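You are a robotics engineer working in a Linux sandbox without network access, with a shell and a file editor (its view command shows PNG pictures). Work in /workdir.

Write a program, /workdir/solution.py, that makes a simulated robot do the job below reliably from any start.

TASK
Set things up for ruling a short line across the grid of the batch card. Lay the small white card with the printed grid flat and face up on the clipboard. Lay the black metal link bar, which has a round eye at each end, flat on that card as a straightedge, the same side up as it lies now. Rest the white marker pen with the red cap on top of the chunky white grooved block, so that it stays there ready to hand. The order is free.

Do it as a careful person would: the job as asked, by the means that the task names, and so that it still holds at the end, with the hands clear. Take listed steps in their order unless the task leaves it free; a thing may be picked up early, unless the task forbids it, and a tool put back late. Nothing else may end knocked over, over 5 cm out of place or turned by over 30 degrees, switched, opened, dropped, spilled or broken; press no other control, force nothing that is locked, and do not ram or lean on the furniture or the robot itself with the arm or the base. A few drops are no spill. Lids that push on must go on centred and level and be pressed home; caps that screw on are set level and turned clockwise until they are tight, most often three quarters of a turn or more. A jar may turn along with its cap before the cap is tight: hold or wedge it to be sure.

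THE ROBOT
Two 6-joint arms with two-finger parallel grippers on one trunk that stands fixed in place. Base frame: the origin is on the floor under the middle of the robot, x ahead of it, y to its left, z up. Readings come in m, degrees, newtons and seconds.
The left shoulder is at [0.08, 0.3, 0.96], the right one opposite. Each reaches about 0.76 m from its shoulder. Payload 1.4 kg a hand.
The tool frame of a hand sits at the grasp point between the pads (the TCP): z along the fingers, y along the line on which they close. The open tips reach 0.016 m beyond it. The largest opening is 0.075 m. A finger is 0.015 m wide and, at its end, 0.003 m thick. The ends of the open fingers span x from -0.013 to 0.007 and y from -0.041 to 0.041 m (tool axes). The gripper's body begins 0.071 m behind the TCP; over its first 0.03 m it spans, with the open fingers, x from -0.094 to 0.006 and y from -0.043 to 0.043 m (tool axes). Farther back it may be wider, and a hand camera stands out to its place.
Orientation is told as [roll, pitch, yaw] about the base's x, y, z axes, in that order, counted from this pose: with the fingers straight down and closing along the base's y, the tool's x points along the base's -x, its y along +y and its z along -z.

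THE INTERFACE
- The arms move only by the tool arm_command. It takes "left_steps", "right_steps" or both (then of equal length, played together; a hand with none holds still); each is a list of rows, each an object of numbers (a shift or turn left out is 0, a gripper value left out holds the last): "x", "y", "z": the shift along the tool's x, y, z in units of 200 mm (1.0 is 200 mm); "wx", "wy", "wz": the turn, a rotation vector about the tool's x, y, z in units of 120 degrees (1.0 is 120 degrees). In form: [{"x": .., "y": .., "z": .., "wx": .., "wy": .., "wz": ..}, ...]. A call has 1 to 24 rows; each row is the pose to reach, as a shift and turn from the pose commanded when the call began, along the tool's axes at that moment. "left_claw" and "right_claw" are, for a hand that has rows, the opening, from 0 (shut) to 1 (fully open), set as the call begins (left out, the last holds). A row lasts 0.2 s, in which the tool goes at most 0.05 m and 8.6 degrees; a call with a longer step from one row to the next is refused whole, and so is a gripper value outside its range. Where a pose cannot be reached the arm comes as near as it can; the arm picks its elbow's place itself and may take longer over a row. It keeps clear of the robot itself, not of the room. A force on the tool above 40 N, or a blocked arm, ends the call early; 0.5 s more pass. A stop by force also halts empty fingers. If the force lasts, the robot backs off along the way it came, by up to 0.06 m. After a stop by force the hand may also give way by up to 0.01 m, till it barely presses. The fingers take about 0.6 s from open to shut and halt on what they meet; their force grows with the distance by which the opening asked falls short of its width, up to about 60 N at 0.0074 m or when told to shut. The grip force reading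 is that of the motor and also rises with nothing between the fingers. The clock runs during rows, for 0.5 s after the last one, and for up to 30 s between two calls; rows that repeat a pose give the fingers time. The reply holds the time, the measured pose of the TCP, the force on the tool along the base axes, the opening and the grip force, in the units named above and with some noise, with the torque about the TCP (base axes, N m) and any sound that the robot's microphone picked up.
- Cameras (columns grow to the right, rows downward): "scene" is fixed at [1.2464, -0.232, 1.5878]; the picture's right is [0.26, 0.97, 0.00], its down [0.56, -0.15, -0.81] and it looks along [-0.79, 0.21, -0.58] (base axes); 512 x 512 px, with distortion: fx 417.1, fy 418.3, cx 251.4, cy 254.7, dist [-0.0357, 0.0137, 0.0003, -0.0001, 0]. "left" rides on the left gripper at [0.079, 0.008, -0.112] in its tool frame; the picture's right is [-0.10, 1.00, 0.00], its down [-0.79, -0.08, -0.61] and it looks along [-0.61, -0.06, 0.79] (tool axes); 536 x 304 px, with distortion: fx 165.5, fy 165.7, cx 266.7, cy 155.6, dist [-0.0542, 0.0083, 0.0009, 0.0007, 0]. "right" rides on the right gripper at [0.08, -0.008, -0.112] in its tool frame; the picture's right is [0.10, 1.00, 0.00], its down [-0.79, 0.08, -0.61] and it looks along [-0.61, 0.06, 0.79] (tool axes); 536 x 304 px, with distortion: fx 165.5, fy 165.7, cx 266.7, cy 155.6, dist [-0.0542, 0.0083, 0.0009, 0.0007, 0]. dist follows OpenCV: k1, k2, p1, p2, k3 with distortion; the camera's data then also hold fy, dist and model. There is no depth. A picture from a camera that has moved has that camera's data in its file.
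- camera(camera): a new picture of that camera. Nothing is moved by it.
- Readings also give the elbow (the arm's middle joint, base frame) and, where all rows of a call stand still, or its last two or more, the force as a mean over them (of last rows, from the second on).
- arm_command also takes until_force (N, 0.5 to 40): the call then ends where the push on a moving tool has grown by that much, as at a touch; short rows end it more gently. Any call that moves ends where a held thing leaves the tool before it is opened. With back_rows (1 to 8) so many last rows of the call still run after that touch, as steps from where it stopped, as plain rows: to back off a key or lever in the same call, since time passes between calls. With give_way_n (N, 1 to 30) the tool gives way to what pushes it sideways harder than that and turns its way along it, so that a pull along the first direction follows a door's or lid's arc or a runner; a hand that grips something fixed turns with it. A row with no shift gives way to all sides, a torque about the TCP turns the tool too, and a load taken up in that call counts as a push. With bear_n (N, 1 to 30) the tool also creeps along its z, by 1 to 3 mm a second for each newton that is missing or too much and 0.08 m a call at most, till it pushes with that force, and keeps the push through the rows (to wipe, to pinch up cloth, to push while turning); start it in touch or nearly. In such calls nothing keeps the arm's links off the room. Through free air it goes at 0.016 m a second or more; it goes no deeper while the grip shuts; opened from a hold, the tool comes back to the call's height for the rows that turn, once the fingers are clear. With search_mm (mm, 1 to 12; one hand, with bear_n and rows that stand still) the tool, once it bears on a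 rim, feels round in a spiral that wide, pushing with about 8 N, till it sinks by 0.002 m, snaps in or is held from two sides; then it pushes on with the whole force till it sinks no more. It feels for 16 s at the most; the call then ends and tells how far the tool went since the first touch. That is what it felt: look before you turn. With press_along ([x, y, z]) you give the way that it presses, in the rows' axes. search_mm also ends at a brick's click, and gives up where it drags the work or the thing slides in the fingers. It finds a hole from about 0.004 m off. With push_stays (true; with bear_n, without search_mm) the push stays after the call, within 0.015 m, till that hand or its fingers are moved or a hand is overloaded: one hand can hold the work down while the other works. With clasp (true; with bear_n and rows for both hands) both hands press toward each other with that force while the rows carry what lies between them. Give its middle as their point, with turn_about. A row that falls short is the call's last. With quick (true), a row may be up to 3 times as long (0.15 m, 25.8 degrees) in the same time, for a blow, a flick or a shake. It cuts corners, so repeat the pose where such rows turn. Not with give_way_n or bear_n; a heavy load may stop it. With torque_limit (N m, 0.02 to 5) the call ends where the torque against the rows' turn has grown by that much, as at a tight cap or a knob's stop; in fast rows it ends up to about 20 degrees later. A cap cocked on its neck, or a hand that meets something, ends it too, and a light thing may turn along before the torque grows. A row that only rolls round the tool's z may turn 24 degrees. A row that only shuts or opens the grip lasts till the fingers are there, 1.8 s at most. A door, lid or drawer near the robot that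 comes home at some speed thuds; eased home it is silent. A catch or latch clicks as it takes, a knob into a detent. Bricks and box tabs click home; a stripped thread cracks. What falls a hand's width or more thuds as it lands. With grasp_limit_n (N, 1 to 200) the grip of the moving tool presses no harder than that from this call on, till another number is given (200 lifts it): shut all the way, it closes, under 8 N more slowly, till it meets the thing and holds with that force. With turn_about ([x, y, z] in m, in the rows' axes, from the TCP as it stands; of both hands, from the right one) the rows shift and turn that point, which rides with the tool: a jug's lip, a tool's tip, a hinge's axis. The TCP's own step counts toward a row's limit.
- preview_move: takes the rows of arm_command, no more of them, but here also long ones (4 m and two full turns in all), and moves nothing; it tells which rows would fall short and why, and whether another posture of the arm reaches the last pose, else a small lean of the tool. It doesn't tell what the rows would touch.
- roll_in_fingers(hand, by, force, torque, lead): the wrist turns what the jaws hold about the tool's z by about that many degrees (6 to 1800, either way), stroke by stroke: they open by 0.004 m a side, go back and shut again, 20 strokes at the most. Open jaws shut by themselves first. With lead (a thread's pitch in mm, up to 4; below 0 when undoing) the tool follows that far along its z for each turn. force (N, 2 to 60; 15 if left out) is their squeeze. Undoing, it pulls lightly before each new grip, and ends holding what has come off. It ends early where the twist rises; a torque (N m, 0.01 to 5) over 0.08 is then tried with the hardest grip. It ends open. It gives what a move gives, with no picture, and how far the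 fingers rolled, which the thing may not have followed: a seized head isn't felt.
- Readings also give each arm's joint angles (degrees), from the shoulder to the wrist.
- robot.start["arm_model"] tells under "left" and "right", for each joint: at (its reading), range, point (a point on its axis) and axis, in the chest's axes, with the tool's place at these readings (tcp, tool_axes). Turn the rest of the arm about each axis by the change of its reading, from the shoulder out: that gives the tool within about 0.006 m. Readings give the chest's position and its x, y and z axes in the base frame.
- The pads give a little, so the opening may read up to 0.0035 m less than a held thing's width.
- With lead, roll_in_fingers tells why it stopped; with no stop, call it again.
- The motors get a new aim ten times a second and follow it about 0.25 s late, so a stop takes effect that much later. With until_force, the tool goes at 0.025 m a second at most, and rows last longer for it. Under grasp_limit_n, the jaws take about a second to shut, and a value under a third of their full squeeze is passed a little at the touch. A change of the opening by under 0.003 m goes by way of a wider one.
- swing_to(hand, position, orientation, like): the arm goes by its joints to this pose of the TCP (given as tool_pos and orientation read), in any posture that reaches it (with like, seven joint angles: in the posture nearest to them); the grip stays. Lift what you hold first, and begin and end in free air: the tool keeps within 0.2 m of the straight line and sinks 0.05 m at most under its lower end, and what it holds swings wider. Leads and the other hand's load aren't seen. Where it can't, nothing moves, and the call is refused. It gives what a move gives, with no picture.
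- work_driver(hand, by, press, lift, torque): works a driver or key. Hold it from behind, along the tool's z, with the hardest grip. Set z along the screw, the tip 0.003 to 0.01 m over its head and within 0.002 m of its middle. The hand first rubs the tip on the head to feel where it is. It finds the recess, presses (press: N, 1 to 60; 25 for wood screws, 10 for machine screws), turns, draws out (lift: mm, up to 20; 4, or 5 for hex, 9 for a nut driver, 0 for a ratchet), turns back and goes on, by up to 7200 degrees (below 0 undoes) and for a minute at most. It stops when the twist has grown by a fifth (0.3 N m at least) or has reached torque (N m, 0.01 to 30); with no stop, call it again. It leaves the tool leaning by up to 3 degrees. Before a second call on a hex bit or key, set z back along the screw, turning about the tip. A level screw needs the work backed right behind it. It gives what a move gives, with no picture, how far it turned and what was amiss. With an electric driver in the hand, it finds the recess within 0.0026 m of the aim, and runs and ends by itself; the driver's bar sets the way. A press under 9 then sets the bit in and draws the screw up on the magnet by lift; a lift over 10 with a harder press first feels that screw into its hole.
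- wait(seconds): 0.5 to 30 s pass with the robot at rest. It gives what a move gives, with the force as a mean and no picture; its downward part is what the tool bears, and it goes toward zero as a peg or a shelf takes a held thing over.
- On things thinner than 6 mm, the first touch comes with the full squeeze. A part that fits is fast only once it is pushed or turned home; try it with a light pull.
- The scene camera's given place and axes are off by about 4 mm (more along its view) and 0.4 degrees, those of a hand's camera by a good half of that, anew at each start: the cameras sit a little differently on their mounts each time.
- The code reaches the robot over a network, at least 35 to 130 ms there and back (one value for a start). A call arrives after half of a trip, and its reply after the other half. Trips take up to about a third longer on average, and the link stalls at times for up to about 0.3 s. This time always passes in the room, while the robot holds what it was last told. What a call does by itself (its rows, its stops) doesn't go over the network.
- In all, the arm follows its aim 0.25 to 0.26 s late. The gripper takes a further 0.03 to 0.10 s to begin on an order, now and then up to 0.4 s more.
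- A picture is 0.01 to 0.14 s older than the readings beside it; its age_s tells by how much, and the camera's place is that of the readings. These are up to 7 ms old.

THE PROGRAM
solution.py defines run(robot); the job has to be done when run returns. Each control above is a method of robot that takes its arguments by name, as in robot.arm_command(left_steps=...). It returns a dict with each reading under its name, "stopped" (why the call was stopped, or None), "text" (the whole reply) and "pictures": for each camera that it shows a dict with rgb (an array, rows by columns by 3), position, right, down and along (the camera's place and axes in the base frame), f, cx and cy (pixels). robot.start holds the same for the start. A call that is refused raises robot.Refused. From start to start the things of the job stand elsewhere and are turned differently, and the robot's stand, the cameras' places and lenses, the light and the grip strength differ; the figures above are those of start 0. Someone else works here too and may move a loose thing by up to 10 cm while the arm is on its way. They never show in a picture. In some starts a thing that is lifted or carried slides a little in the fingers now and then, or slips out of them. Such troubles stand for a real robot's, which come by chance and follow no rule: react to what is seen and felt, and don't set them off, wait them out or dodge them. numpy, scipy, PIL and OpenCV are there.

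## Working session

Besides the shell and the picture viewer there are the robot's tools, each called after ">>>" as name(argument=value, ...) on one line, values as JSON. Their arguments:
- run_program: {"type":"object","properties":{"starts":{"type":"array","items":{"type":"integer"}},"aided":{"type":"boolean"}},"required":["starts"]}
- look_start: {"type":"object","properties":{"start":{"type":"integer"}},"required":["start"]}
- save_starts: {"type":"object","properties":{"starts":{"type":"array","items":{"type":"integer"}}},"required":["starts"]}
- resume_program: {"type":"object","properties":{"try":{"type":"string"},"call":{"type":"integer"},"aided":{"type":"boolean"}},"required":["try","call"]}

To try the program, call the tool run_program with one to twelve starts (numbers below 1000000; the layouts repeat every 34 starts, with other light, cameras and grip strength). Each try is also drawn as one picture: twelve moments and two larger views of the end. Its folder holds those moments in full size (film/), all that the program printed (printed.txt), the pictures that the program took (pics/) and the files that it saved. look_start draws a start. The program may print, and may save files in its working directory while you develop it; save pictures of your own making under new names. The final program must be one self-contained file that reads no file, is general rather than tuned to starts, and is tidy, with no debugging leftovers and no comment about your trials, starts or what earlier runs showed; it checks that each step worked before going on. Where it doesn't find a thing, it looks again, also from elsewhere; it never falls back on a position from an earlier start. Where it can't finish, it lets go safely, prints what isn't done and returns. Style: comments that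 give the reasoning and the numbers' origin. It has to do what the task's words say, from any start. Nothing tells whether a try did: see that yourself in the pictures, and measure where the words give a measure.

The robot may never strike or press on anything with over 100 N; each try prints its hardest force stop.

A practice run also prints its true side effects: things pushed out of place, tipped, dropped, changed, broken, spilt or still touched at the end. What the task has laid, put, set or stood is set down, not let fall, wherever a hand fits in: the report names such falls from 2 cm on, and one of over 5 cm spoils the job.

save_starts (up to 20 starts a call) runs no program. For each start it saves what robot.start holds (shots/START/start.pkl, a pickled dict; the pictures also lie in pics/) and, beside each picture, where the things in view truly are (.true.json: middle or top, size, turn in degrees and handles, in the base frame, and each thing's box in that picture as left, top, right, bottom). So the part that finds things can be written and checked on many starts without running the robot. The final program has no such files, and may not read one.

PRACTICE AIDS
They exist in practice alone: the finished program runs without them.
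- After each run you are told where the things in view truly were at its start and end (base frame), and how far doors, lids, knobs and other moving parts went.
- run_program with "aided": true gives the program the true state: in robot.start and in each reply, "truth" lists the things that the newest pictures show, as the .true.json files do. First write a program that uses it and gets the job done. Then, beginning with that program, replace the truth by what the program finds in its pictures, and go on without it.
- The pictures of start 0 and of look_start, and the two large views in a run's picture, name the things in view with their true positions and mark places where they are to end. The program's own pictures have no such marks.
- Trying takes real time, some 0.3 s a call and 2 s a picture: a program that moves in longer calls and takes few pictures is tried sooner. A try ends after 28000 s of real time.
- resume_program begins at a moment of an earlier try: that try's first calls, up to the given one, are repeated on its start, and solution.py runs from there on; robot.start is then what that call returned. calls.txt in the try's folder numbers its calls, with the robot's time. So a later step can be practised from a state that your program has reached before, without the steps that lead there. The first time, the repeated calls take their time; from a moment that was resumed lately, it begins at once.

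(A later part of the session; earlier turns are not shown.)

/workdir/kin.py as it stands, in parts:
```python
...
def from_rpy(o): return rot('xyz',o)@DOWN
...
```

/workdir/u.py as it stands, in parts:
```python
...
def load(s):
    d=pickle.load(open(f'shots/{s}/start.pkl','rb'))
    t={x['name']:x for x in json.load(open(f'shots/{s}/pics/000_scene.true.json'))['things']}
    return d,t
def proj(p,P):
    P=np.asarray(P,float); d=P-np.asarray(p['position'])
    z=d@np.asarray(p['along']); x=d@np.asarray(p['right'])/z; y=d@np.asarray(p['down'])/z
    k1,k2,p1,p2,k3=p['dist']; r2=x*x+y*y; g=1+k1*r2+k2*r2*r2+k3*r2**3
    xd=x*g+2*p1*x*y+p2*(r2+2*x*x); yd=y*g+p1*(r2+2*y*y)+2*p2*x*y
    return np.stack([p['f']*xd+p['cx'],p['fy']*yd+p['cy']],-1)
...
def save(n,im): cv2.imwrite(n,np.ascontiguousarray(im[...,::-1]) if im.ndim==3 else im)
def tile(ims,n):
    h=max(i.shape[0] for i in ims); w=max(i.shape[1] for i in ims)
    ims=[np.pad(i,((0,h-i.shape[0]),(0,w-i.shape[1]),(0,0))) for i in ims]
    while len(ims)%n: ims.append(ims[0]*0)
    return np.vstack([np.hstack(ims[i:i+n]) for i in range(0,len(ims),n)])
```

>>> run_program(starts=[2,4,11,21], aided=true)

```text
start 2: the program ran to its end; ended at 52 s after 67 calls; force stops 0; side effects: none; picture: runs/005_start2/film.png
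truly, at the start (base frame, m): index card middle [0.606, -0.314, 0.901], turned 168.0 degrees; clipboard middle [0.636, -0.013, 0.91], turned 2.0 degrees; link arm middle [0.732, 0.357, 0.907], turned -155.0 degrees; marker pen middle [0.563, 0.312, 0.909], turned -176.0 degrees; white nest block middle [0.645, 0.204, 0.935], turned 0.0 degrees; red tag middle [0.493, -0.095, 0.879], turned 0.0 degrees; black link arm bush middle [0.693, 0.339, 0.92], slid to 0.0 (shut 0.0, open 0.01); near fixture clamp middle [0.587, -0.537, 1.013], turned to 31.0 degrees (shut 0.0, open 95.0); round sensor connector middle [0.735, -0.195, 0.907], turned 9.0 degrees; near fixture swing stop middle [0.72, -0.413, 1.043], turned to -90.0 degrees (shut -90.0, open 0.0); thin grey lead middle [0.794, 0.115, 0.906]; sensor lead middle [0.781, -0.5, 0.931]
truly, at the end (base frame, m): index card middle [0.606, -0.314, 0.901], turned 168.0 degrees; clipboard middle [0.636, -0.013, 0.91], turned 2.0 degrees; link arm middle [0.732, 0.357, 0.907], turned -155.0 degrees; marker pen middle [0.563, 0.312, 0.909], turned -176.0 degrees; white nest block middle [0.645, 0.204, 0.935], turned 0.0 degrees; red tag middle [0.493, -0.095, 0.879], turned 0.0 degrees; black link arm bush middle [0.693, 0.339, 0.92], slid to 0.0 (shut 0.0, open 0.01); near fixture swing stop middle [0.72, -0.413, 1.043], turned to -90.0 degrees (shut -90.0, open 0.0); near fixture clamp middle [0.587, -0.537, 1.013], turned to 31.0 degrees (shut 0.0, open 95.0); round sensor connector middle [0.735, -0.195, 0.907], turned 9.0 degrees; thin grey lead middle [0.794, 0.115, 0.906]; sensor lead middle [0.781, -0.5, 0.931]; white plug middle [0.886, -0.159, 0.951], turned -5.0 degrees
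truly, parts that move: black link arm bush slides from 0 (shut) to 10 (open) mm: 0 at the start, 0 to 0 on the way, 0 at the end; near fixture clamp turns from 0 (shut) to 95 (open) degrees: 31 at the start, 31 to 31 on the way, 31 at the end; near fixture swing stop turns from -90 (shut) to 0 (open) degrees: -90 at the start, -90 to -90 on the way, -90 at the end
 [1.5, -0.1, 0.9] w 0.0749 0.0  
swing 3.4 cmd [0.5  0.28 1.05] d [-2.1  0.2  1. ] dR [ 0.  -0.   0.4] F [-7.6, -0.4, -3.8] w 0.0749 0.0  
swing 5.4 cmd [0.48 0.2  1.03] d [-0.6  0.5  1.5] dR [ 0.1 -0.4 -0.1] F [-3.2, 0.1, -0.5] w 0.0749 0.0  
swing 7.4 cmd [0.56 0.2  1.08] d [ 0.8 -1.2 -7.9] dR [ 0.2  0.9 -0. ] F [-2.8, 0.0, -2.9] w 0.0749 0.0  
swing 9.7 cmd [0.58 0.25 1.05] d [-0.6  0.3  3.2] dR [-0.5 -0.4  0.1] F [0.4, -0.3, 1.3] w 0.0749 0.0  
swing 12.6 cmd [0.58 0.2  1.05] d [ 0.4 -1.6 -6.4] dR [ 0.5  0.7 -0.4] F [-2.2, 0.9, -1.1] w 0.0749 0.2  
swing 15.0 cmd [0.62 0.2  1.02] d [-2.9  1.4  2.8] dR [-0.2  0.   0.1] F [-3.7, 0.0, -1.3] w 0.0749 0.0  
swing 17.1 cmd [0.55 0.05 1.02] d [-1.3 -5.1 -8. ] dR [ 0.5  0.9 -0.8] F [9.2, -6.2, 3.9] w 0.0749 0.1  
swing 19.0 cmd [0.58 0.   0.96] d [-0.4  2.2  3.6] dR [-0.  -0.3  0.5] F [-7.7, 4.9, -1.5] w 0.0749 0.0  
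swing 21.0 cmd [0.5  0.02 0.96] d [  0.7  -0.9 -12.8] dR [ 0.5  1.2 -0.3] F [-0.6, 0.3, -1.8] w 0.0749 0.1  
swing 23.2 cmd [0.52 0.04 0.98] d [ 0.5  0.2 -6.7] dR [0.6 0.6 0. ] F [7.6, -4.4, 2.6] w 0.0749 0.0  
swing 25.5 cmd [0.5  0.28 1.05] d [ 1.8  0.3 -1.4] dR [-0.2  0.1  0.4] F [7.8, -0.7, 3.6] w 0.0749 0.1  
swing 27.6 cmd [ 0.3975 -0.297   0.9843] d [-0.3  0.2 -5.2] dR [0.3 0.6 0.4] F [-2.2, 0.0, -2.8] w 0.0751 0.1  
move 28.9 cmd [ 0.3975 -0.2376  1.07  ] d [ 0.3 -0.7 -0.6] dR [-0.   0.5  0.1] F [5.7, 1.3, 5.2] w 0.0751 0.1  
swing 29.9 cmd [ 0.48 -0.28  1.04] d [-2.3  0.1  0.7] dR [-0.2  0.1 -0.3] F [-8.2, 0.8, -6.1] w 0.0751 0.0  
swing 31.9 cmd [ 0.52 -0.28  0.98] d [-2.5  1.5  0.9] dR [ 0.   0.1 -0.1] F [-8.9, -1.1, -5.1] w 0.0751 0.0  
swing 33.8 cmd [ 0.55 -0.28  0.95] d [0.  1.9 6.7] dR [ 0.4 -0.6 -0.2] F [-2.2, 0.0, 1.0] w 0.0751 0.0  
swing 36.2 cmd [ 0.55 -0.25  1.  ] d [  0.    0.  -11.3] dR [ 0.3  1.3 -0.3] F [-0.6, -0.7, -2.6] w 0.0751 0.0  
swing 39.1 cmd [ 0.55 -0.25  1.  ] d [ 0.6  1.4 -5.2] dR [-0.3  0.7  0.3] F [1.8, 0.5, 0.7] w 0.0751 0.1  
swing 41.8 cmd [ 0.47 -0.28  0.99] d [ 1.4  1.3 -1. ] dR [0.2 0.4 0. ] F [5.7, -0.4, -0.8] w 0.0751 0.2  
swing 44.0 cmd [ 0.55 -0.05  0.98] d [-2.  -0.5  2.5] dR [ 0.4 -0.2  0.1] F [-7.9, -3.6, -0.8] w 0.0751 0.0  
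swing 46.5 cmd [ 0.55 -0.05  1.  ] d [-0.4 -1.9  3. ] dR [ 0.3 -0.1 -0.5] F [-9.7, -5.7, -5.0] w 0.0751 0.1  
swing 48.9 cmd [ 0.55 -0.05  0.99] d [ 2.5 -0.1 -3.7] dR [0.2 0.4 0. ] F [5.7, 2.9, -0.1] w 0.0751 0.0  
swing 51.3 cmd [ 0.48 -0.28  1.04] d [ 0.  -1.  -4.7] dR [-0.5  0.5  0.3] F [-6.0, 0.4, -4.0] w 0.0751 0.2

start 4: the program ran to its end; ended at 54 s after 67 calls; force stops 0; side effects: none; picture: runs/005_start4/film.png
truly, at the start (base frame, m): index card middle [0.51, -0.315, 0.901], turned 5.0 degrees; clipboard middle [0.586, -0.012, 0.91], turned 2.0 degrees; link arm middle [0.557, 0.365, 0.907], turned 0.0 degrees; marker pen middle [0.517, 0.317, 0.909], turned -1.0 degrees; white nest block middle [0.559, 0.217, 0.935], turned 176.0 degrees; near fixture clamp middle [0.537, -0.537, 1.013], turned to 31.0 degrees (shut 0.0, open 95.0); black link arm bush middle [0.6, 0.365, 0.92], slid to 0.0 (shut 0.0, open 0.01); red tag middle [0.443, -0.095, 0.879], turned 0.0 degrees; near fixture swing stop middle [0.67, -0.413, 1.043], turned to -90.0 degrees (shut -90.0, open 0.0); sensor lead middle [0.731, -0.5, 0.931]
truly, at the end (base frame, m): index card middle [0.51, -0.315, 0.901], turned 5.0 degrees; clipboard middle [0.586, -0.012, 0.91], turned 2.0 degrees; link arm middle [0.557, 0.365, 0.907], turned 0.0 degrees; marker pen middle [0.517, 0.317, 0.909], turned -1.0 degrees; white nest block middle [0.559, 0.217, 0.935], turned 176.0 degrees; black link arm bush middle [0.6, 0.365, 0.92], slid to 0.0 (shut 0.0, open 0.01); red tag middle [0.443, -0.095, 0.879], turned 0.0 degrees; near fixture swing stop middle [0.67, -0.413, 1.043], turned to -90.0 degrees (shut -90.0, open 0.0); near fixture clamp middle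 [0.537, -0.537, 1.013], turned to 31.0 degrees (shut 0.0, open 95.0); round sensor connector middle [0.682, -0.176, 0.911], turned 7.0 degrees; thin grey lead middle [0.74, 0.129, 0.906]; sensor lead middle [0.731, -0.5, 0.931]; white plug middle [0.836, -0.159, 0.951], turned -5.0 degrees
truly, parts that move: near fixture clamp turns from 0 (shut) to 95 (open) degrees: 31 at the start, 31 to 31 on the way, 31 at the end; black link arm bush slides from 0 (shut) to 10 (open) mm: 0 at the start, 0 to 0 on the way, 0 at the end; near fixture swing stop turns from -90 (shut) to 0 (open) degrees: -90 at the start, -90 to -90 on the way, -90 at the end
.  1.3 0. ] F [2.6, 1.3, 0.8] w 0.0749 0.1  
swing 3.4 cmd [0.45 0.28 1.05] d [-2.3  0.  -0.4] dR [0.2 0.2 0.2] F [-5.7, -0.4, -3.8] w 0.0749 0.2  
swing 5.5 cmd [0.43 0.2  1.03] d [-0.1  1.8  1.6] dR [ 0.1 -0.3 -0. ] F [-7.3, 2.3, -4.7] w 0.0749 0.1  
swing 7.7 cmd [0.51 0.2  1.08] d [ 1.1 -1.5 -3.4] dR [-0.1  0.7 -0.2] F [4.4, -2.6, 4.1] w 0.0749 0.0  
swing 10.1 cmd [0.53 0.25 1.05] d [-1.   0.4  2. ] dR [-0.3 -0.4  0.3] F [-4.9, 2.0, -1.9] w 0.0749 0.1  
swing 13.0 cmd [0.53 0.2  1.05] d [ 0.3 -1.5 -5.4] dR [ 0.4  0.6 -0.2] F [-0.4, -0.3, -1.2] w 0.0749 0.1  
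swing 15.4 cmd [0.57 0.2  1.02] d [-3.   1.8  1. ] dR [-0.4  0.5  0.2] F [4.2, -0.7, 2.4] w 0.0749 0.1  
swing 17.6 cmd [0.5  0.05 1.02] d [ 1.7 -5.2 -3.5] dR [-0.3 -0.2 -0.5] F [4.6, -3.4, 0.4] w 0.0749 0.1  
swing 19.6 cmd [0.53 0.   0.96] d [-0.5  3.4  0.7] dR [0.3 0.2 0.6] F [-3.9, 3.3, -0.8] w 0.0749 0.1  
swing 21.6 cmd [0.45 0.02 0.96] d [ -1.1   1.6 -11.6] dR [ 0.7  1.  -0.1] F [0.5, 1.2, -2.7] w 0.0749 0.0  
swing 23.9 cmd [0.47 0.04 0.98] d [ 1.  -0.3 -5.2] dR [ 0.5  0.3 -0.1] F [6.0, -3.5, 1.8] w 0.0749 0.0  
swing 26.2 cmd [0.45 0.28 1.05] d [ 2.5 -0.2  1. ] dR [ 0.  -0.3  0.2] F [-1.9, -1.4, -1.5] w 0.0749 0.1  
swing 28.3 cmd [ 0.2931 -0.4304  0.9838] d [-0.1  0.7 -3.2] dR [-0.2  0.6  0. ] F [-0.9, 1.2, -2.7] w 0.075 0.1  
move 29.7 cmd [ 0.2931 -0.3443  1.07  ] d [-2.7 -3.6  0.4] dR [-0.1  0.2 -0.2] F [1.2, -1.6, 2.2] w 0.075 0.1  
swing 30.8 cmd [ 0.43 -0.28  1.04] d [ 0.4 -1.2  1. ] dR [ 0.5 -0.6  0. ] F [-5.4, 0.0, -4.6] w 0.075 0.0  
swing 32.8 cmd [ 0.47 -0.28  0.98] d [-3.2  0.9 -1.7] dR [ 0.2  0.4 -0. ] F [-5.7, 0.7, -3.5] w 0.075 0.1  
swing 34.8 cmd [ 0.5  -0.28  0.95] d [0.2 2.  6.3] dR [ 0.3 -0.7 -0.1] F [-0.8, -0.1, 0.9] w 0.075 0.0  
swing 37.2 cmd [ 0.5  -0.25  1.  ] d [ 0.7  0.3 -7.7] dR [ 0.   0.8 -0.1] F [2.0, -0.5, -0.4] w 0.075 0.1  
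swing 40.1 cmd [ 0.5  -0.25  1.  ] d [-0.1  1.1 -3.9] dR [-0.3  0.6  0.3] F [-1.8, 0.8, -2.2] w 0.075 0.0  
swing 42.7 cmd [ 0.42 -0.28  0.99] d [ 1.2  0.5 -1.1] dR [0.1 0.8 0. ] F [5.4, 1.0, 0.5] w 0.075 0.0  
swing 45.0 cmd [ 0.5  -0.05  0.98] d [-0.5 -0.2  5.5] dR [ 0.5 -1.4  0. ] F [-6.5, -2.7, -1.4] w 0.075 0.0  
swing 47.5 cmd [ 0.5  -0.05  1.  ] d [-0.8 -1.3  2.4] dR [ 0.7 -0.2 -0.2] F [-5.0, -4.2, -2.8] w 0.075 0.0  
swing 49.9 cmd [ 0.5  -0.05  0.99] d [ 1.6  0.3 -3.1] dR [-0.   0.3 -0.2] F [3.9, 0.9, 1.8] w 0.075 0.0  
swing 52.4 cmd [ 0.43 -0.28  1.04] d [ 1.  -0.2 -5.7] dR [-0.2  0.6  0.4] F [0.1, 0.4, -3.8] w 0.075 0.1

start 11: the program ran to its end; ended at 54 s after 67 calls; force stops 0; side effects: none; picture: runs/005_start11/film.png
truly, at the start (base frame, m): index card middle [0.577, -0.312, 0.901], turned -64.0 degrees; clipboard middle [0.636, -0.013, 0.91], turned 2.0 degrees; link arm middle [0.643, 0.373, 0.907], turned 141.0 degrees; marker pen middle [0.62, 0.3, 0.909], turned 0.0 degrees; white nest block middle [0.645, 0.204, 0.935], turned 0.0 degrees; red tag middle [0.493, -0.095, 0.879], turned 0.0 degrees; black link arm bush middle [0.609, 0.4, 0.92], slid to 0.0 (shut 0.0, open 0.01); near fixture clamp middle [0.587, -0.537, 1.013], turned to 31.0 degrees (shut 0.0, open 95.0); round sensor connector middle [0.735, -0.195, 0.907], turned 9.0 degrees; near fixture swing stop middle [0.72, -0.413, 1.043], turned to -90.0 degrees (shut -90.0, open 0.0); thin grey lead middle [0.794, 0.115, 0.906]; sensor lead middle [0.781, -0.5, 0.931]
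truly, at the end (base frame, m): index card middle [0.577, -0.312, 0.901], turned -64.0 degrees; clipboard middle [0.636, -0.013, 0.91], turned 2.0 degrees; link arm middle [0.643, 0.373, 0.907], turned 141.0 degrees; marker pen middle [0.62, 0.3, 0.909], turned 0.0 degrees; white nest block middle [0.645, 0.204, 0.935], turned 0.0 degrees; black link arm bush middle [0.609, 0.4, 0.92], slid to 0.0 (shut 0.0, open 0.01); red tag middle [0.493, -0.095, 0.879], turned 0.0 degrees; near fixture swing stop middle [0.72, -0.413, 1.043], turned to -90.0 degrees (shut -90.0, open 0.0); near fixture clamp middle [0.587, -0.537, 1.013], turned to 31.0 degrees (shut 0.0, open 95.0); round sensor connector middle [0.735, -0.195, 0.907], turned 9.0 degrees; thin grey lead middle [0.794, 0.115, 0.906]; sensor lead middle [0.781, -0.5, 0.931]; white plug middle [0.886, -0.159, 0.951], turned -5.0 degrees
truly, parts that move: black link arm bush slides from 0 (shut) to 10 (open) mm: 0 at the start, 0 to 0 on the way, 0 at the end; near fixture clamp turns from 0 (shut) to 95 (open) degrees: 31 at the start, 31 to 31 on the way, 31 at the end; near fixture swing stop turns from -90 (shut) to 0 (open) degrees: -90 at the start, -90 to -90 on the way, -90 at the end
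5] dR [-0.4  0.7 -0.1] F [4.9, -0.1, 4.5] w 0.075 0.0  
swing 3.4 cmd [0.5  0.28 1.05] d [-2.4 -0.1 -1.3] dR [0.1 0.3 0.1] F [3.3, -0.1, 0.4] w 0.075 0.0  
swing 5.5 cmd [0.48 0.2  1.03] d [0.5 1.6 2.1] dR [ 0.  -0.4  0.2] F [-3.3, 1.2, -1.7] w 0.075 0.2  
swing 7.6 cmd [0.56 0.2  1.08] d [ 0.6 -1.6 -8.4] dR [ 0.2  1.1 -0. ] F [9.8, -2.7, 4.8] w 0.075 0.1  
swing 10.0 cmd [0.58 0.25 1.05] d [-0.8  0.1  2.7] dR [-0.4 -0.5 -0.1] F [-4.7, 0.9, -1.9] w 0.075 0.2  
swing 13.0 cmd [0.58 0.2  1.05] d [ 1.3 -1.2 -5.7] dR [ 0.3  0.8 -0.1] F [10.2, -1.1, 4.2] w 0.075 0.1  
swing 15.5 cmd [0.62 0.2  1.02] d [-0.4  1.1  5.3] dR [-0.6 -0.5  0.1] F [-4.6, -0.1, -2.5] w 0.075 0.0  
swing 17.6 cmd [0.55 0.05 1.02] d [ -0.8  -6.  -12.6] dR [ 0.6  1.2 -0.8] F [2.4, -2.4, -0.3] w 0.075 0.0  
swing 19.7 cmd [0.58 0.   0.96] d [-0.6  3.2  1.2] dR [0.  0.2 0.5] F [-5.2, 3.1, -1.2] w 0.075 0.2  
swing 21.8 cmd [0.5  0.02 0.96] d [ -1.1   0.4 -12.5] dR [ 0.3  1.3 -0.3] F [1.6, -0.7, -2.5] w 0.075 0.0  
swing 24.1 cmd [0.52 0.04 0.98] d [ 0.3  0.  -6.3] dR [ 0.7  0.7 -0.2] F [5.9, -2.8, 2.1] w 0.075 0.1  
swing 26.4 cmd [0.5  0.28 1.05] d [ 1.1  0.8 -1.3] dR [-0.2  0.3  0.1] F [7.2, 0.1, 3.3] w 0.075 0.0  
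swing 28.6 cmd [ 0.394  -0.2973  0.9842] d [-1.4  1.  -4.7] dR [0.3 0.6 0.3] F [-4.9, 0.3, -4.0] w 0.0751 0.0  
move 30.1 cmd [ 0.394  -0.2378  1.07  ] d [ 0.   0.3 -1.3] dR [0.5 0.4 0.6] F [1.6, 0.1, 1.6] w 0.0751 0.1  
swing 31.1 cmd [ 0.48 -0.28  1.04] d [-4.8 -0.4 -1.6] dR [-0.1  0.9 -0.2] F [-6.3, -1.0, -4.8] w 0.0751 0.0  
swing 33.2 cmd [ 0.52 -0.28  0.98] d [-4.6  0.6 -1.6] dR [-0.1  0.8 -0.1] F [-5.5, 0.5, -1.8] w 0.0751 0.2  
swing 35.2 cmd [ 0.55 -0.28  0.95] d [0.4 1.3 7.4] dR [ 0.1 -0.9 -0.1] F [0.8, 0.8, 1.9] w 0.0751 0.0  
swing 37.6 cmd [ 0.55 -0.25  1.  ] d [-0.5  0.8 -9.2] dR [ 0.2  0.9 -0.2] F [4.1, 1.0, -0.7] w 0.0751 0.1  
swing 40.6 cmd [ 0.55 -0.25  1.  ] d [ 0.3  1.1 -5.2] dR [-0.4  0.8  0.3] F [6.8, -0.8, 0.9] w 0.0751 0.1  
swing 43.4 cmd [ 0.47 -0.28  0.99] d [ 2.5 -0.5  0.2] dR [ 0.2 -0.  -0.1] F [5.6, 1.4, 1.3] w 0.0751 0.1  
swing 45.8 cmd [ 0.55 -0.05  0.98] d [-3.  -1.   1.7] dR [ 0.2 -0.2  0.1] F [-4.7, -2.3, 1.1] w 0.0751 0.0  
swing 48.3 cmd [ 0.55 -0.05  1.  ] d [-1.5 -1.4  1.8] dR [ 0.6 -0.2 -0.1] F [-7.5, -3.8, -2.9] w 0.0751 0.1  
swing 50.8 cmd [ 0.55 -0.05  0.99] d [ 2.1  1.2 -2.2] dR [0.3 0.5 0.3] F [4.9, 3.0, 0.0] w 0.0751 0.0  
swing 53.3 cmd [ 0.48 -0.28  1.04] d [ 0.6 -0.1 -8.3] dR [-0.4  1.1  0.1] F [-2.0, 0.3, -3.8] w 0.0751 0.1

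start 21: the program ran to its end; ended at 58 s after 67 calls; force stops 0; side effects: none; picture: runs/005_start21/film.png
truly, at the start (base frame, m): index card middle [0.54, -0.253, 0.901], turned 55.0 degrees; clipboard middle [0.586, 0.037, 0.91], turned 2.0 degrees; link arm middle [0.686, 0.399, 0.907], turned 167.0 degrees; marker pen middle [0.529, 0.348, 0.909], turned 25.0 degrees; white nest block middle [0.595, 0.254, 0.935], turned 0.0 degrees; red tag middle [0.443, -0.045, 0.879], turned 0.0 degrees; near fixture clamp middle [0.537, -0.487, 1.013], turned to 31.0 degrees (shut 0.0, open 95.0); near fixture swing stop middle [0.67, -0.363, 1.043], turned to -90.0 degrees (shut -90.0, open 0.0); round sensor connector middle [0.685, -0.145, 0.907], turned 9.0 degrees; black link arm bush middle [0.644, 0.409, 0.92], slid to 0.0 (shut 0.0, open 0.01); sensor lead middle [0.731, -0.45, 0.931]
truly, at the end (base frame, m): index card middle [0.54, -0.253, 0.901], turned 55.0 degrees; clipboard middle [0.586, 0.037, 0.91], turned 2.0 degrees; link arm middle [0.686, 0.399, 0.907], turned 167.0 degrees; marker pen middle [0.529, 0.348, 0.909], turned 25.0 degrees; white nest block middle [0.595, 0.254, 0.935], turned 0.0 degrees; red tag middle [0.443, -0.045, 0.879], turned 0.0 degrees; black link arm bush middle [0.644, 0.409, 0.92], slid to 0.0 (shut 0.0, open 0.01); near fixture swing stop middle [0.67, -0.363, 1.043], turned to -90.0 degrees (shut -90.0, open 0.0); near fixture clamp middle [0.537, -0.487, 1.013], turned to 31.0 degrees (shut 0.0, open 95.0); round sensor connector middle [0.685, -0.145, 0.907], turned 9.0 degrees; thin grey lead middle [0.744, 0.165, 0.906]; sensor lead middle [0.731, -0.45, 0.931]; white plug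 middle [0.836, -0.109, 0.951], turned -5.0 degrees
truly, parts that move: near fixture clamp turns from 0 (shut) to 95 (open) degrees: 31 at the start, 31 to 31 on the way, 31 at the end; near fixture swing stop turns from -90 (shut) to 0 (open) degrees: -90 at the start, -90 to -90 on the way, -90 at the end; black link arm bush slides from 0 (shut) to 10 (open) mm: 0 at the start, 0 to 0 on the way, 0 at the end
] d [-3.5 -0.5 -4.9] dR [-0.2  1.  -0.5] F [0.0, 0.9, -2.2] w 0.0752 0.1  
swing 3.5 cmd [0.45 0.33 1.05] d [-2.6 -0.1  0.1] dR [0.1 0.4 0.3] F [-5.5, -1.3, -4.4] w 0.0752 0.1  
swing 5.8 cmd [0.43 0.25 1.03] d [-1.1  0.1 -0.3] dR [-0.1 -0.3 -0. ] F [-0.8, 0.7, -1.9] w 0.0752 0.1  
swing 8.0 cmd [0.51 0.25 1.08] d [ 1.6 -0.6 -5.3] dR [0.1 0.8 0.1] F [-1.5, -0.1, -1.6] w 0.0752 0.0  
swing 10.6 cmd [0.53 0.3  1.05] d [-1.6  0.6  0.8] dR [-0.5 -0.3  0.2] F [1.6, 0.8, 1.4] w 0.0752 0.0  
swing 13.7 cmd [0.53 0.25 1.05] d [ 0.7 -0.3 -4. ] dR [ 0.5  0.5 -0.2] F [2.4, -0.7, 1.0] w 0.0752 0.0  
swing 16.3 cmd [0.57 0.25 1.02] d [-2.5  0.3  1.1] dR [-0.3  0.1  0.1] F [-7.6, 1.6, -2.7] w 0.0752 0.0  
swing 18.6 cmd [0.5  0.1  1.02] d [ 2.8 -4.7 -2.8] dR [-0.1  0.2 -0.5] F [7.6, -3.3, 2.6] w 0.0752 0.1  
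swing 20.8 cmd [0.53 0.05 0.96] d [-0.2  2.7  1.7] dR [0.2 0.1 0.6] F [-0.9, 1.1, 1.2] w 0.0752 0.0  
swing 23.1 cmd [0.45 0.07 0.96] d [-0.4  1.  -9.6] dR [ 0.4  0.9 -0.1] F [-1.4, 0.1, -3.0] w 0.0752 0.0  
swing 25.5 cmd [0.47 0.09 0.98] d [ 2.8 -1.1 -3.8] dR [ 0.4 -0.1 -0.1] F [1.3, -0.6, 0.1] w 0.0752 0.0  
swing 28.0 cmd [0.45 0.33 1.05] d [4.4 0.9 0.2] dR [ 0.3 -0.4  0.2] F [0.6, -1.0, -0.7] w 0.0752 0.1  
swing 30.3 cmd [ 0.3976 -0.3033  0.9845] d [-0.9  0.5 -4.7] dR [0.  0.7 0. ] F [0.3, -0.1, -3.3] w 0.0752 0.1  
move 32.0 cmd [ 0.3976 -0.2426  1.07  ] d [-0.4  1.6 -4.3] dR [0.3 0.6 0. ] F [6.4, 1.0, 4.0] w 0.0752 0.1  
swing 32.9 cmd [ 0.43 -0.23  1.04] d [-3.7 -0.9 -0.6] dR [0.3 0.5 0.2] F [-3.9, -1.3, -2.9] w 0.0752 0.0  
swing 35.1 cmd [ 0.47 -0.23  0.98] d [-3.   0.6 -0.4] dR [-0.2  0.4 -0.2] F [-5.0, -0.8, -3.3] w 0.0752 0.1  
swing 37.2 cmd [ 0.5  -0.23  0.95] d [-0.2  2.2  4.7] dR [ 0.4 -0.5 -0.1] F [3.1, 0.8, 2.7] w 0.0752 0.0  
swing 39.8 cmd [ 0.5 -0.2  1. ] d [-0.7 -0.6  1.2] dR [ 0.4 -0.  -0.2] F [1.2, 0.5, 1.3] w 0.0752 0.1  
swing 42.9 cmd [ 0.5 -0.2  1. ] d [ 0.6  1.3 -3.9] dR [-0.4  0.5  0.3] F [0.0, 0.1, 0.6] w 0.0752 0.0  
swing 45.7 cmd [ 0.42 -0.23  0.99] d [1.7 2.3 0.1] dR [0.2 0.4 0.4] F [4.2, 1.6, 0.2] w 0.0752 0.1  
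swing 48.3 cmd [0.5  0.   0.98] d [-0.9 -1.8  3.2] dR [ 0.4 -0.6 -0.4] F [-6.1, -4.3, 0.0] w 0.0752 0.0  
swing 50.9 cmd [0.5 0.  1. ] d [-0.8 -1.4  3.2] dR [ 0.8 -0.2 -0. ] F [-3.4, -3.1, -2.4] w 0.0752 0.0  
swing 53.5 cmd [0.5  0.   0.99] d [ 1.7  1.1 -3.1] dR [ 0.2  0.7 -0.1] F [4.7, 4.2, 0.2] w 0.0752 0.1  
swing 56.2 cmd [ 0.43 -0.23  1.04] d [ 0.8 -0.5 -6.2] dR [-0.5  0.6  0.2] F [-3.5, -0.5, -4.7] w 0.0752 0.1
```

```bash
cd /workdir; python3 -c "
from u import *
L=pickle.load(open('runs/005_start2/log.pkl','rb'))
ims=[p['rgb'][::-1,::-1] for n,k,r in L if n=='camera' for c,p in r['pictures'].items() if c!='scene']
save('v/a.png',tile(ims[:10]+ims[11:],4))
"
```

```text
(no output)
```

View /workdir/v/a.png

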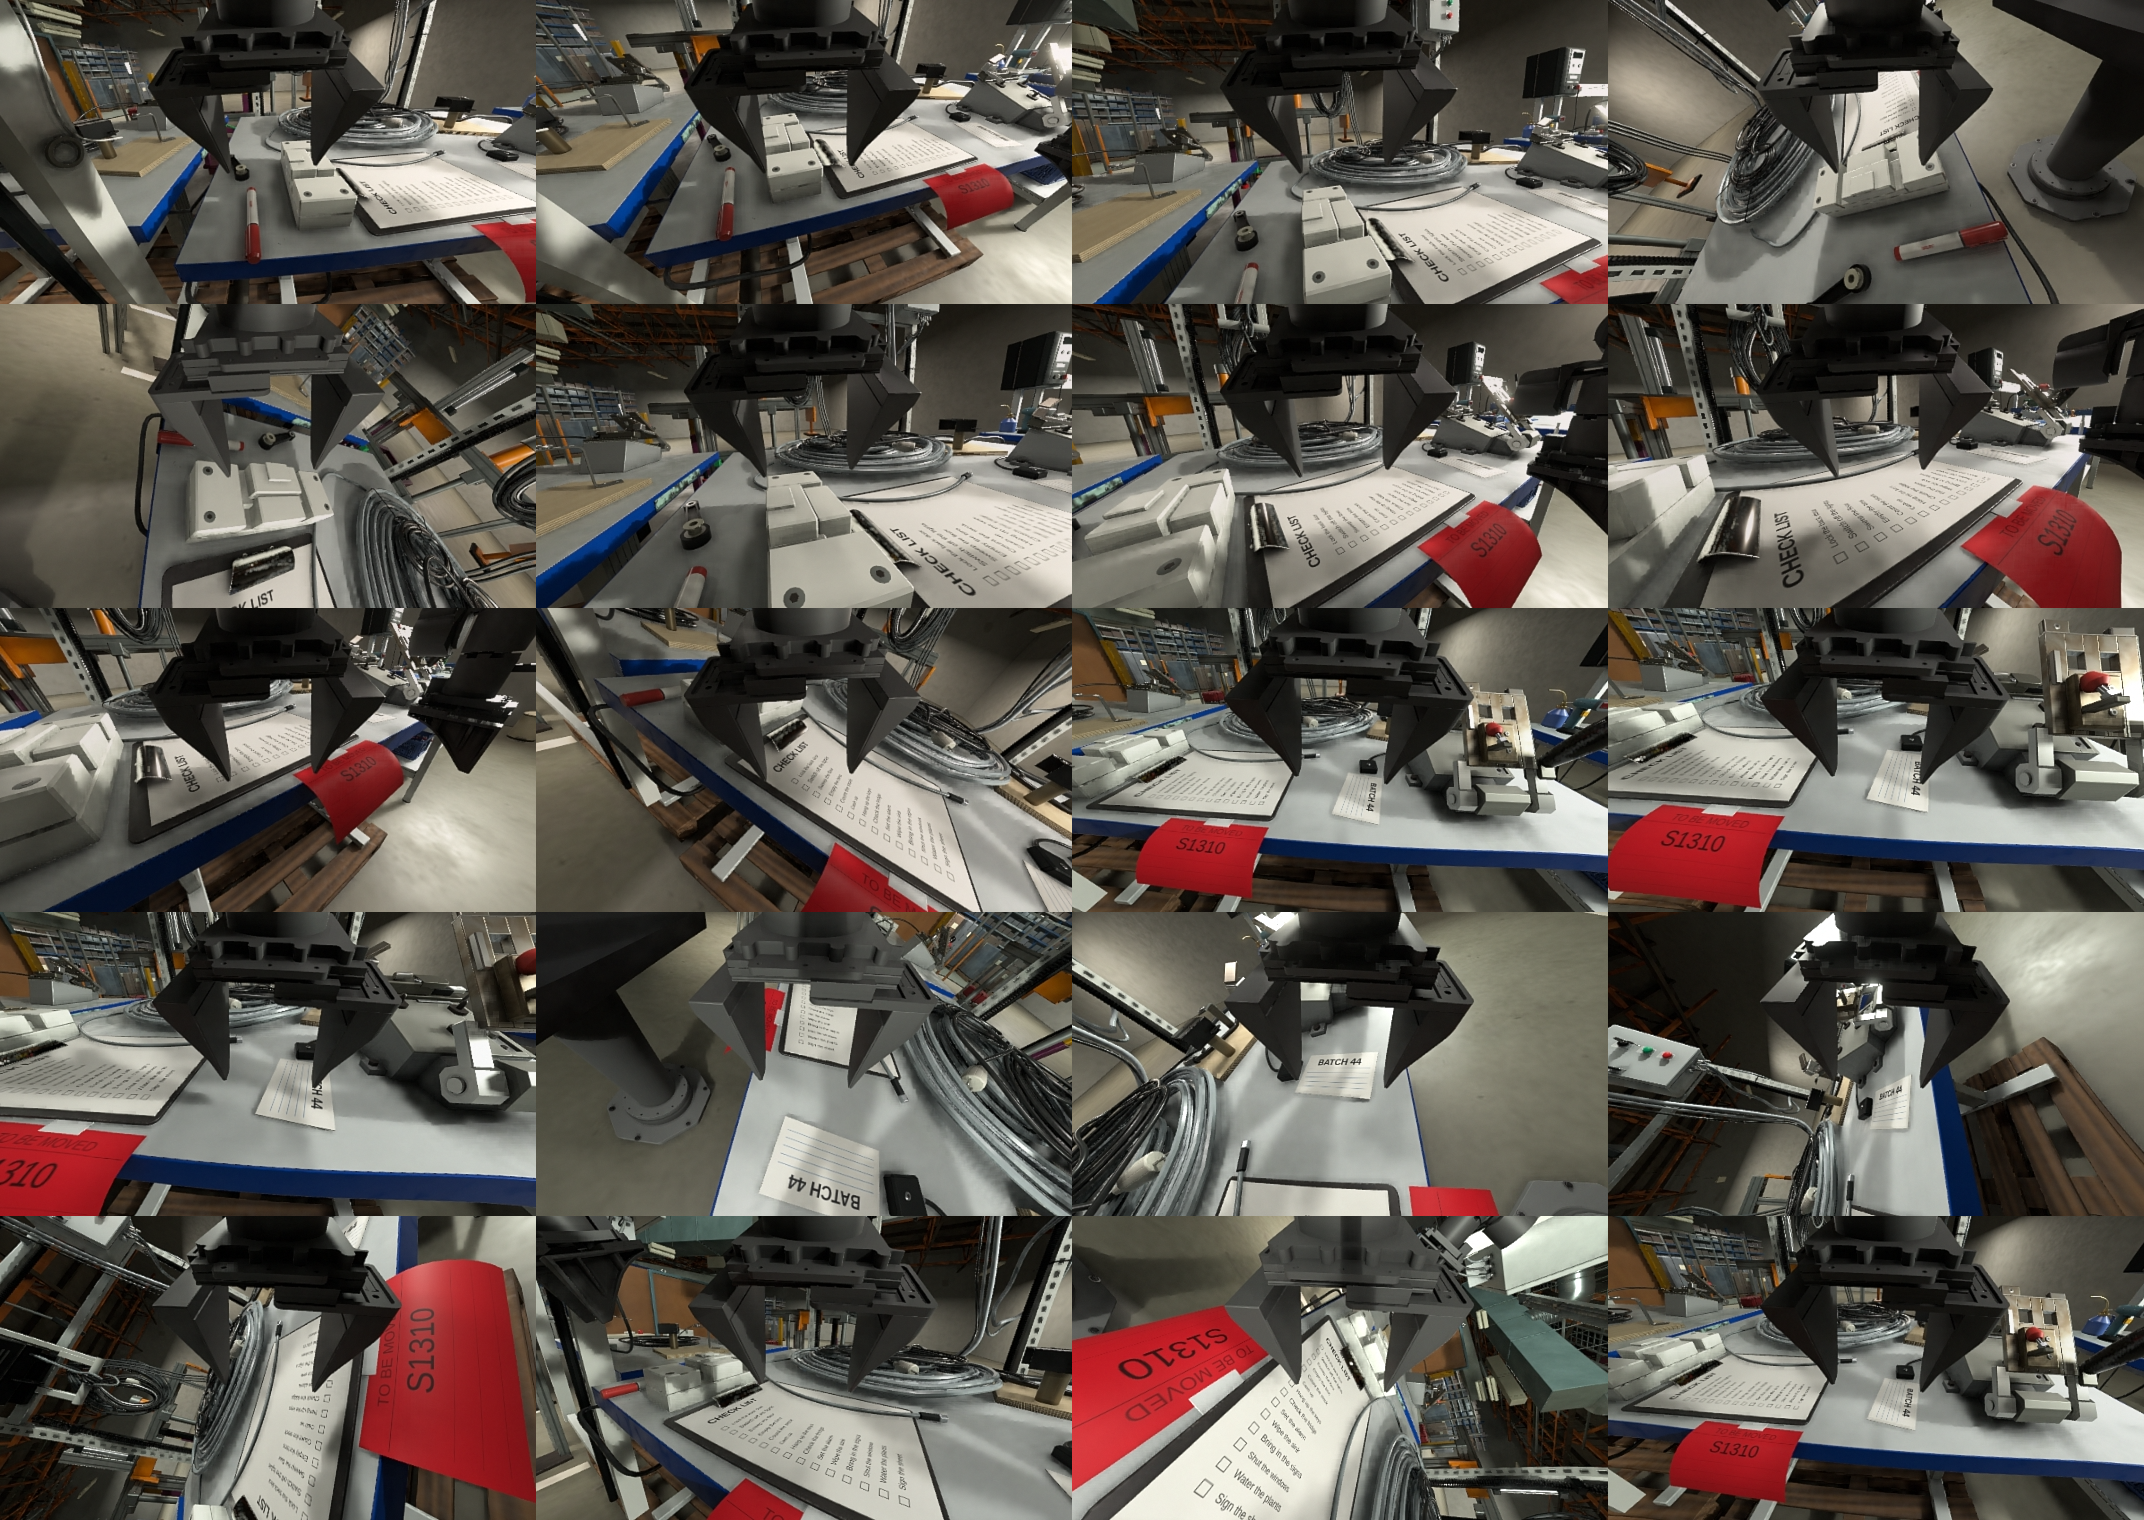

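```bash
cd /workdir; python3 -c "
from u import *
ims=[]
for h in ('left','right'):
  for s in (2,21):
    L=pickle.load(open(f'runs/005_start{s}/log.pkl','rb'))
    ps=[r['pictures'][h] for n,k,r in L if n=='camera' and h in r['pictures']]
    m=np.mean([p['rgb'] for p in ps],0); m=np.clip(255*(m/160)**.7,0,255).astype(np.uint8)
    from kin import *
    r=L[0][2]; p=r['pictures'][h]; R=from_rpy(r[h+'_orientation']); t=np.array(r[h+'_tool_pos'])
    print(h,s,(R.T@(p['position']-t)).round(4),(R.T@p['along']).round(3),(R.T@p['right']).round(3),p['f'],p['cx'],p['cy'],p['dist'])
    m=cv2.resize(m[100:,110:430],None,fx=3,fy=3,interpolation=cv2.INTER_CUBIC)
    for sg in(-1,1):
      for P,c in (((0,.0375,0),(255,0,0)),((0,.0375,.016),(0,255,0)),((.007,.0375,0),(255,255,0)),((-.013,.0375,0),(0,255,255)),((.006,.043,-.071),(255,0,255)),((-.094,.043,-.071),(0,0,255))):
        uv=proj(p,t+R@(np.array(P)*[1,sg,1])); cv2.circle(m,tuple(((uv-[110,100]+.5)*3).astype(int)),3,c,-1)
    ims.append(m)
save('v/a.png',tile(ims,2))
"
```

```text
left 2 [ 0.0799  0.0071 -0.1116] [-0.61 -0.06  0.79] [-0.097  0.995  0.   ] 165.5 266.7 155.6 [-0.0542  0.0083  0.0009  0.0007  0.    ]
left 21 [ 0.0793  0.0084 -0.1117] [-0.609 -0.06   0.791] [-0.097  0.995  0.   ] 165.5 266.7 155.6 [-0.0542  0.0083  0.0009  0.0007  0.    ]
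right 2 [ 0.0798 -0.0077 -0.1117] [-0.61   0.06   0.791] [0.098 0.995 0.   ] 165.5 266.7 155.6 [-0.0542  0.0083  0.0009  0.0007  0.    ]
right 21 [ 0.0794 -0.0084 -0.1116] [-0.61  0.06  0.79] [ 0.097  0.995 -0.   ] 165.5 266.7 155.6 [-0.0542  0.0083  0.0009  0.0007  0.    ]
```

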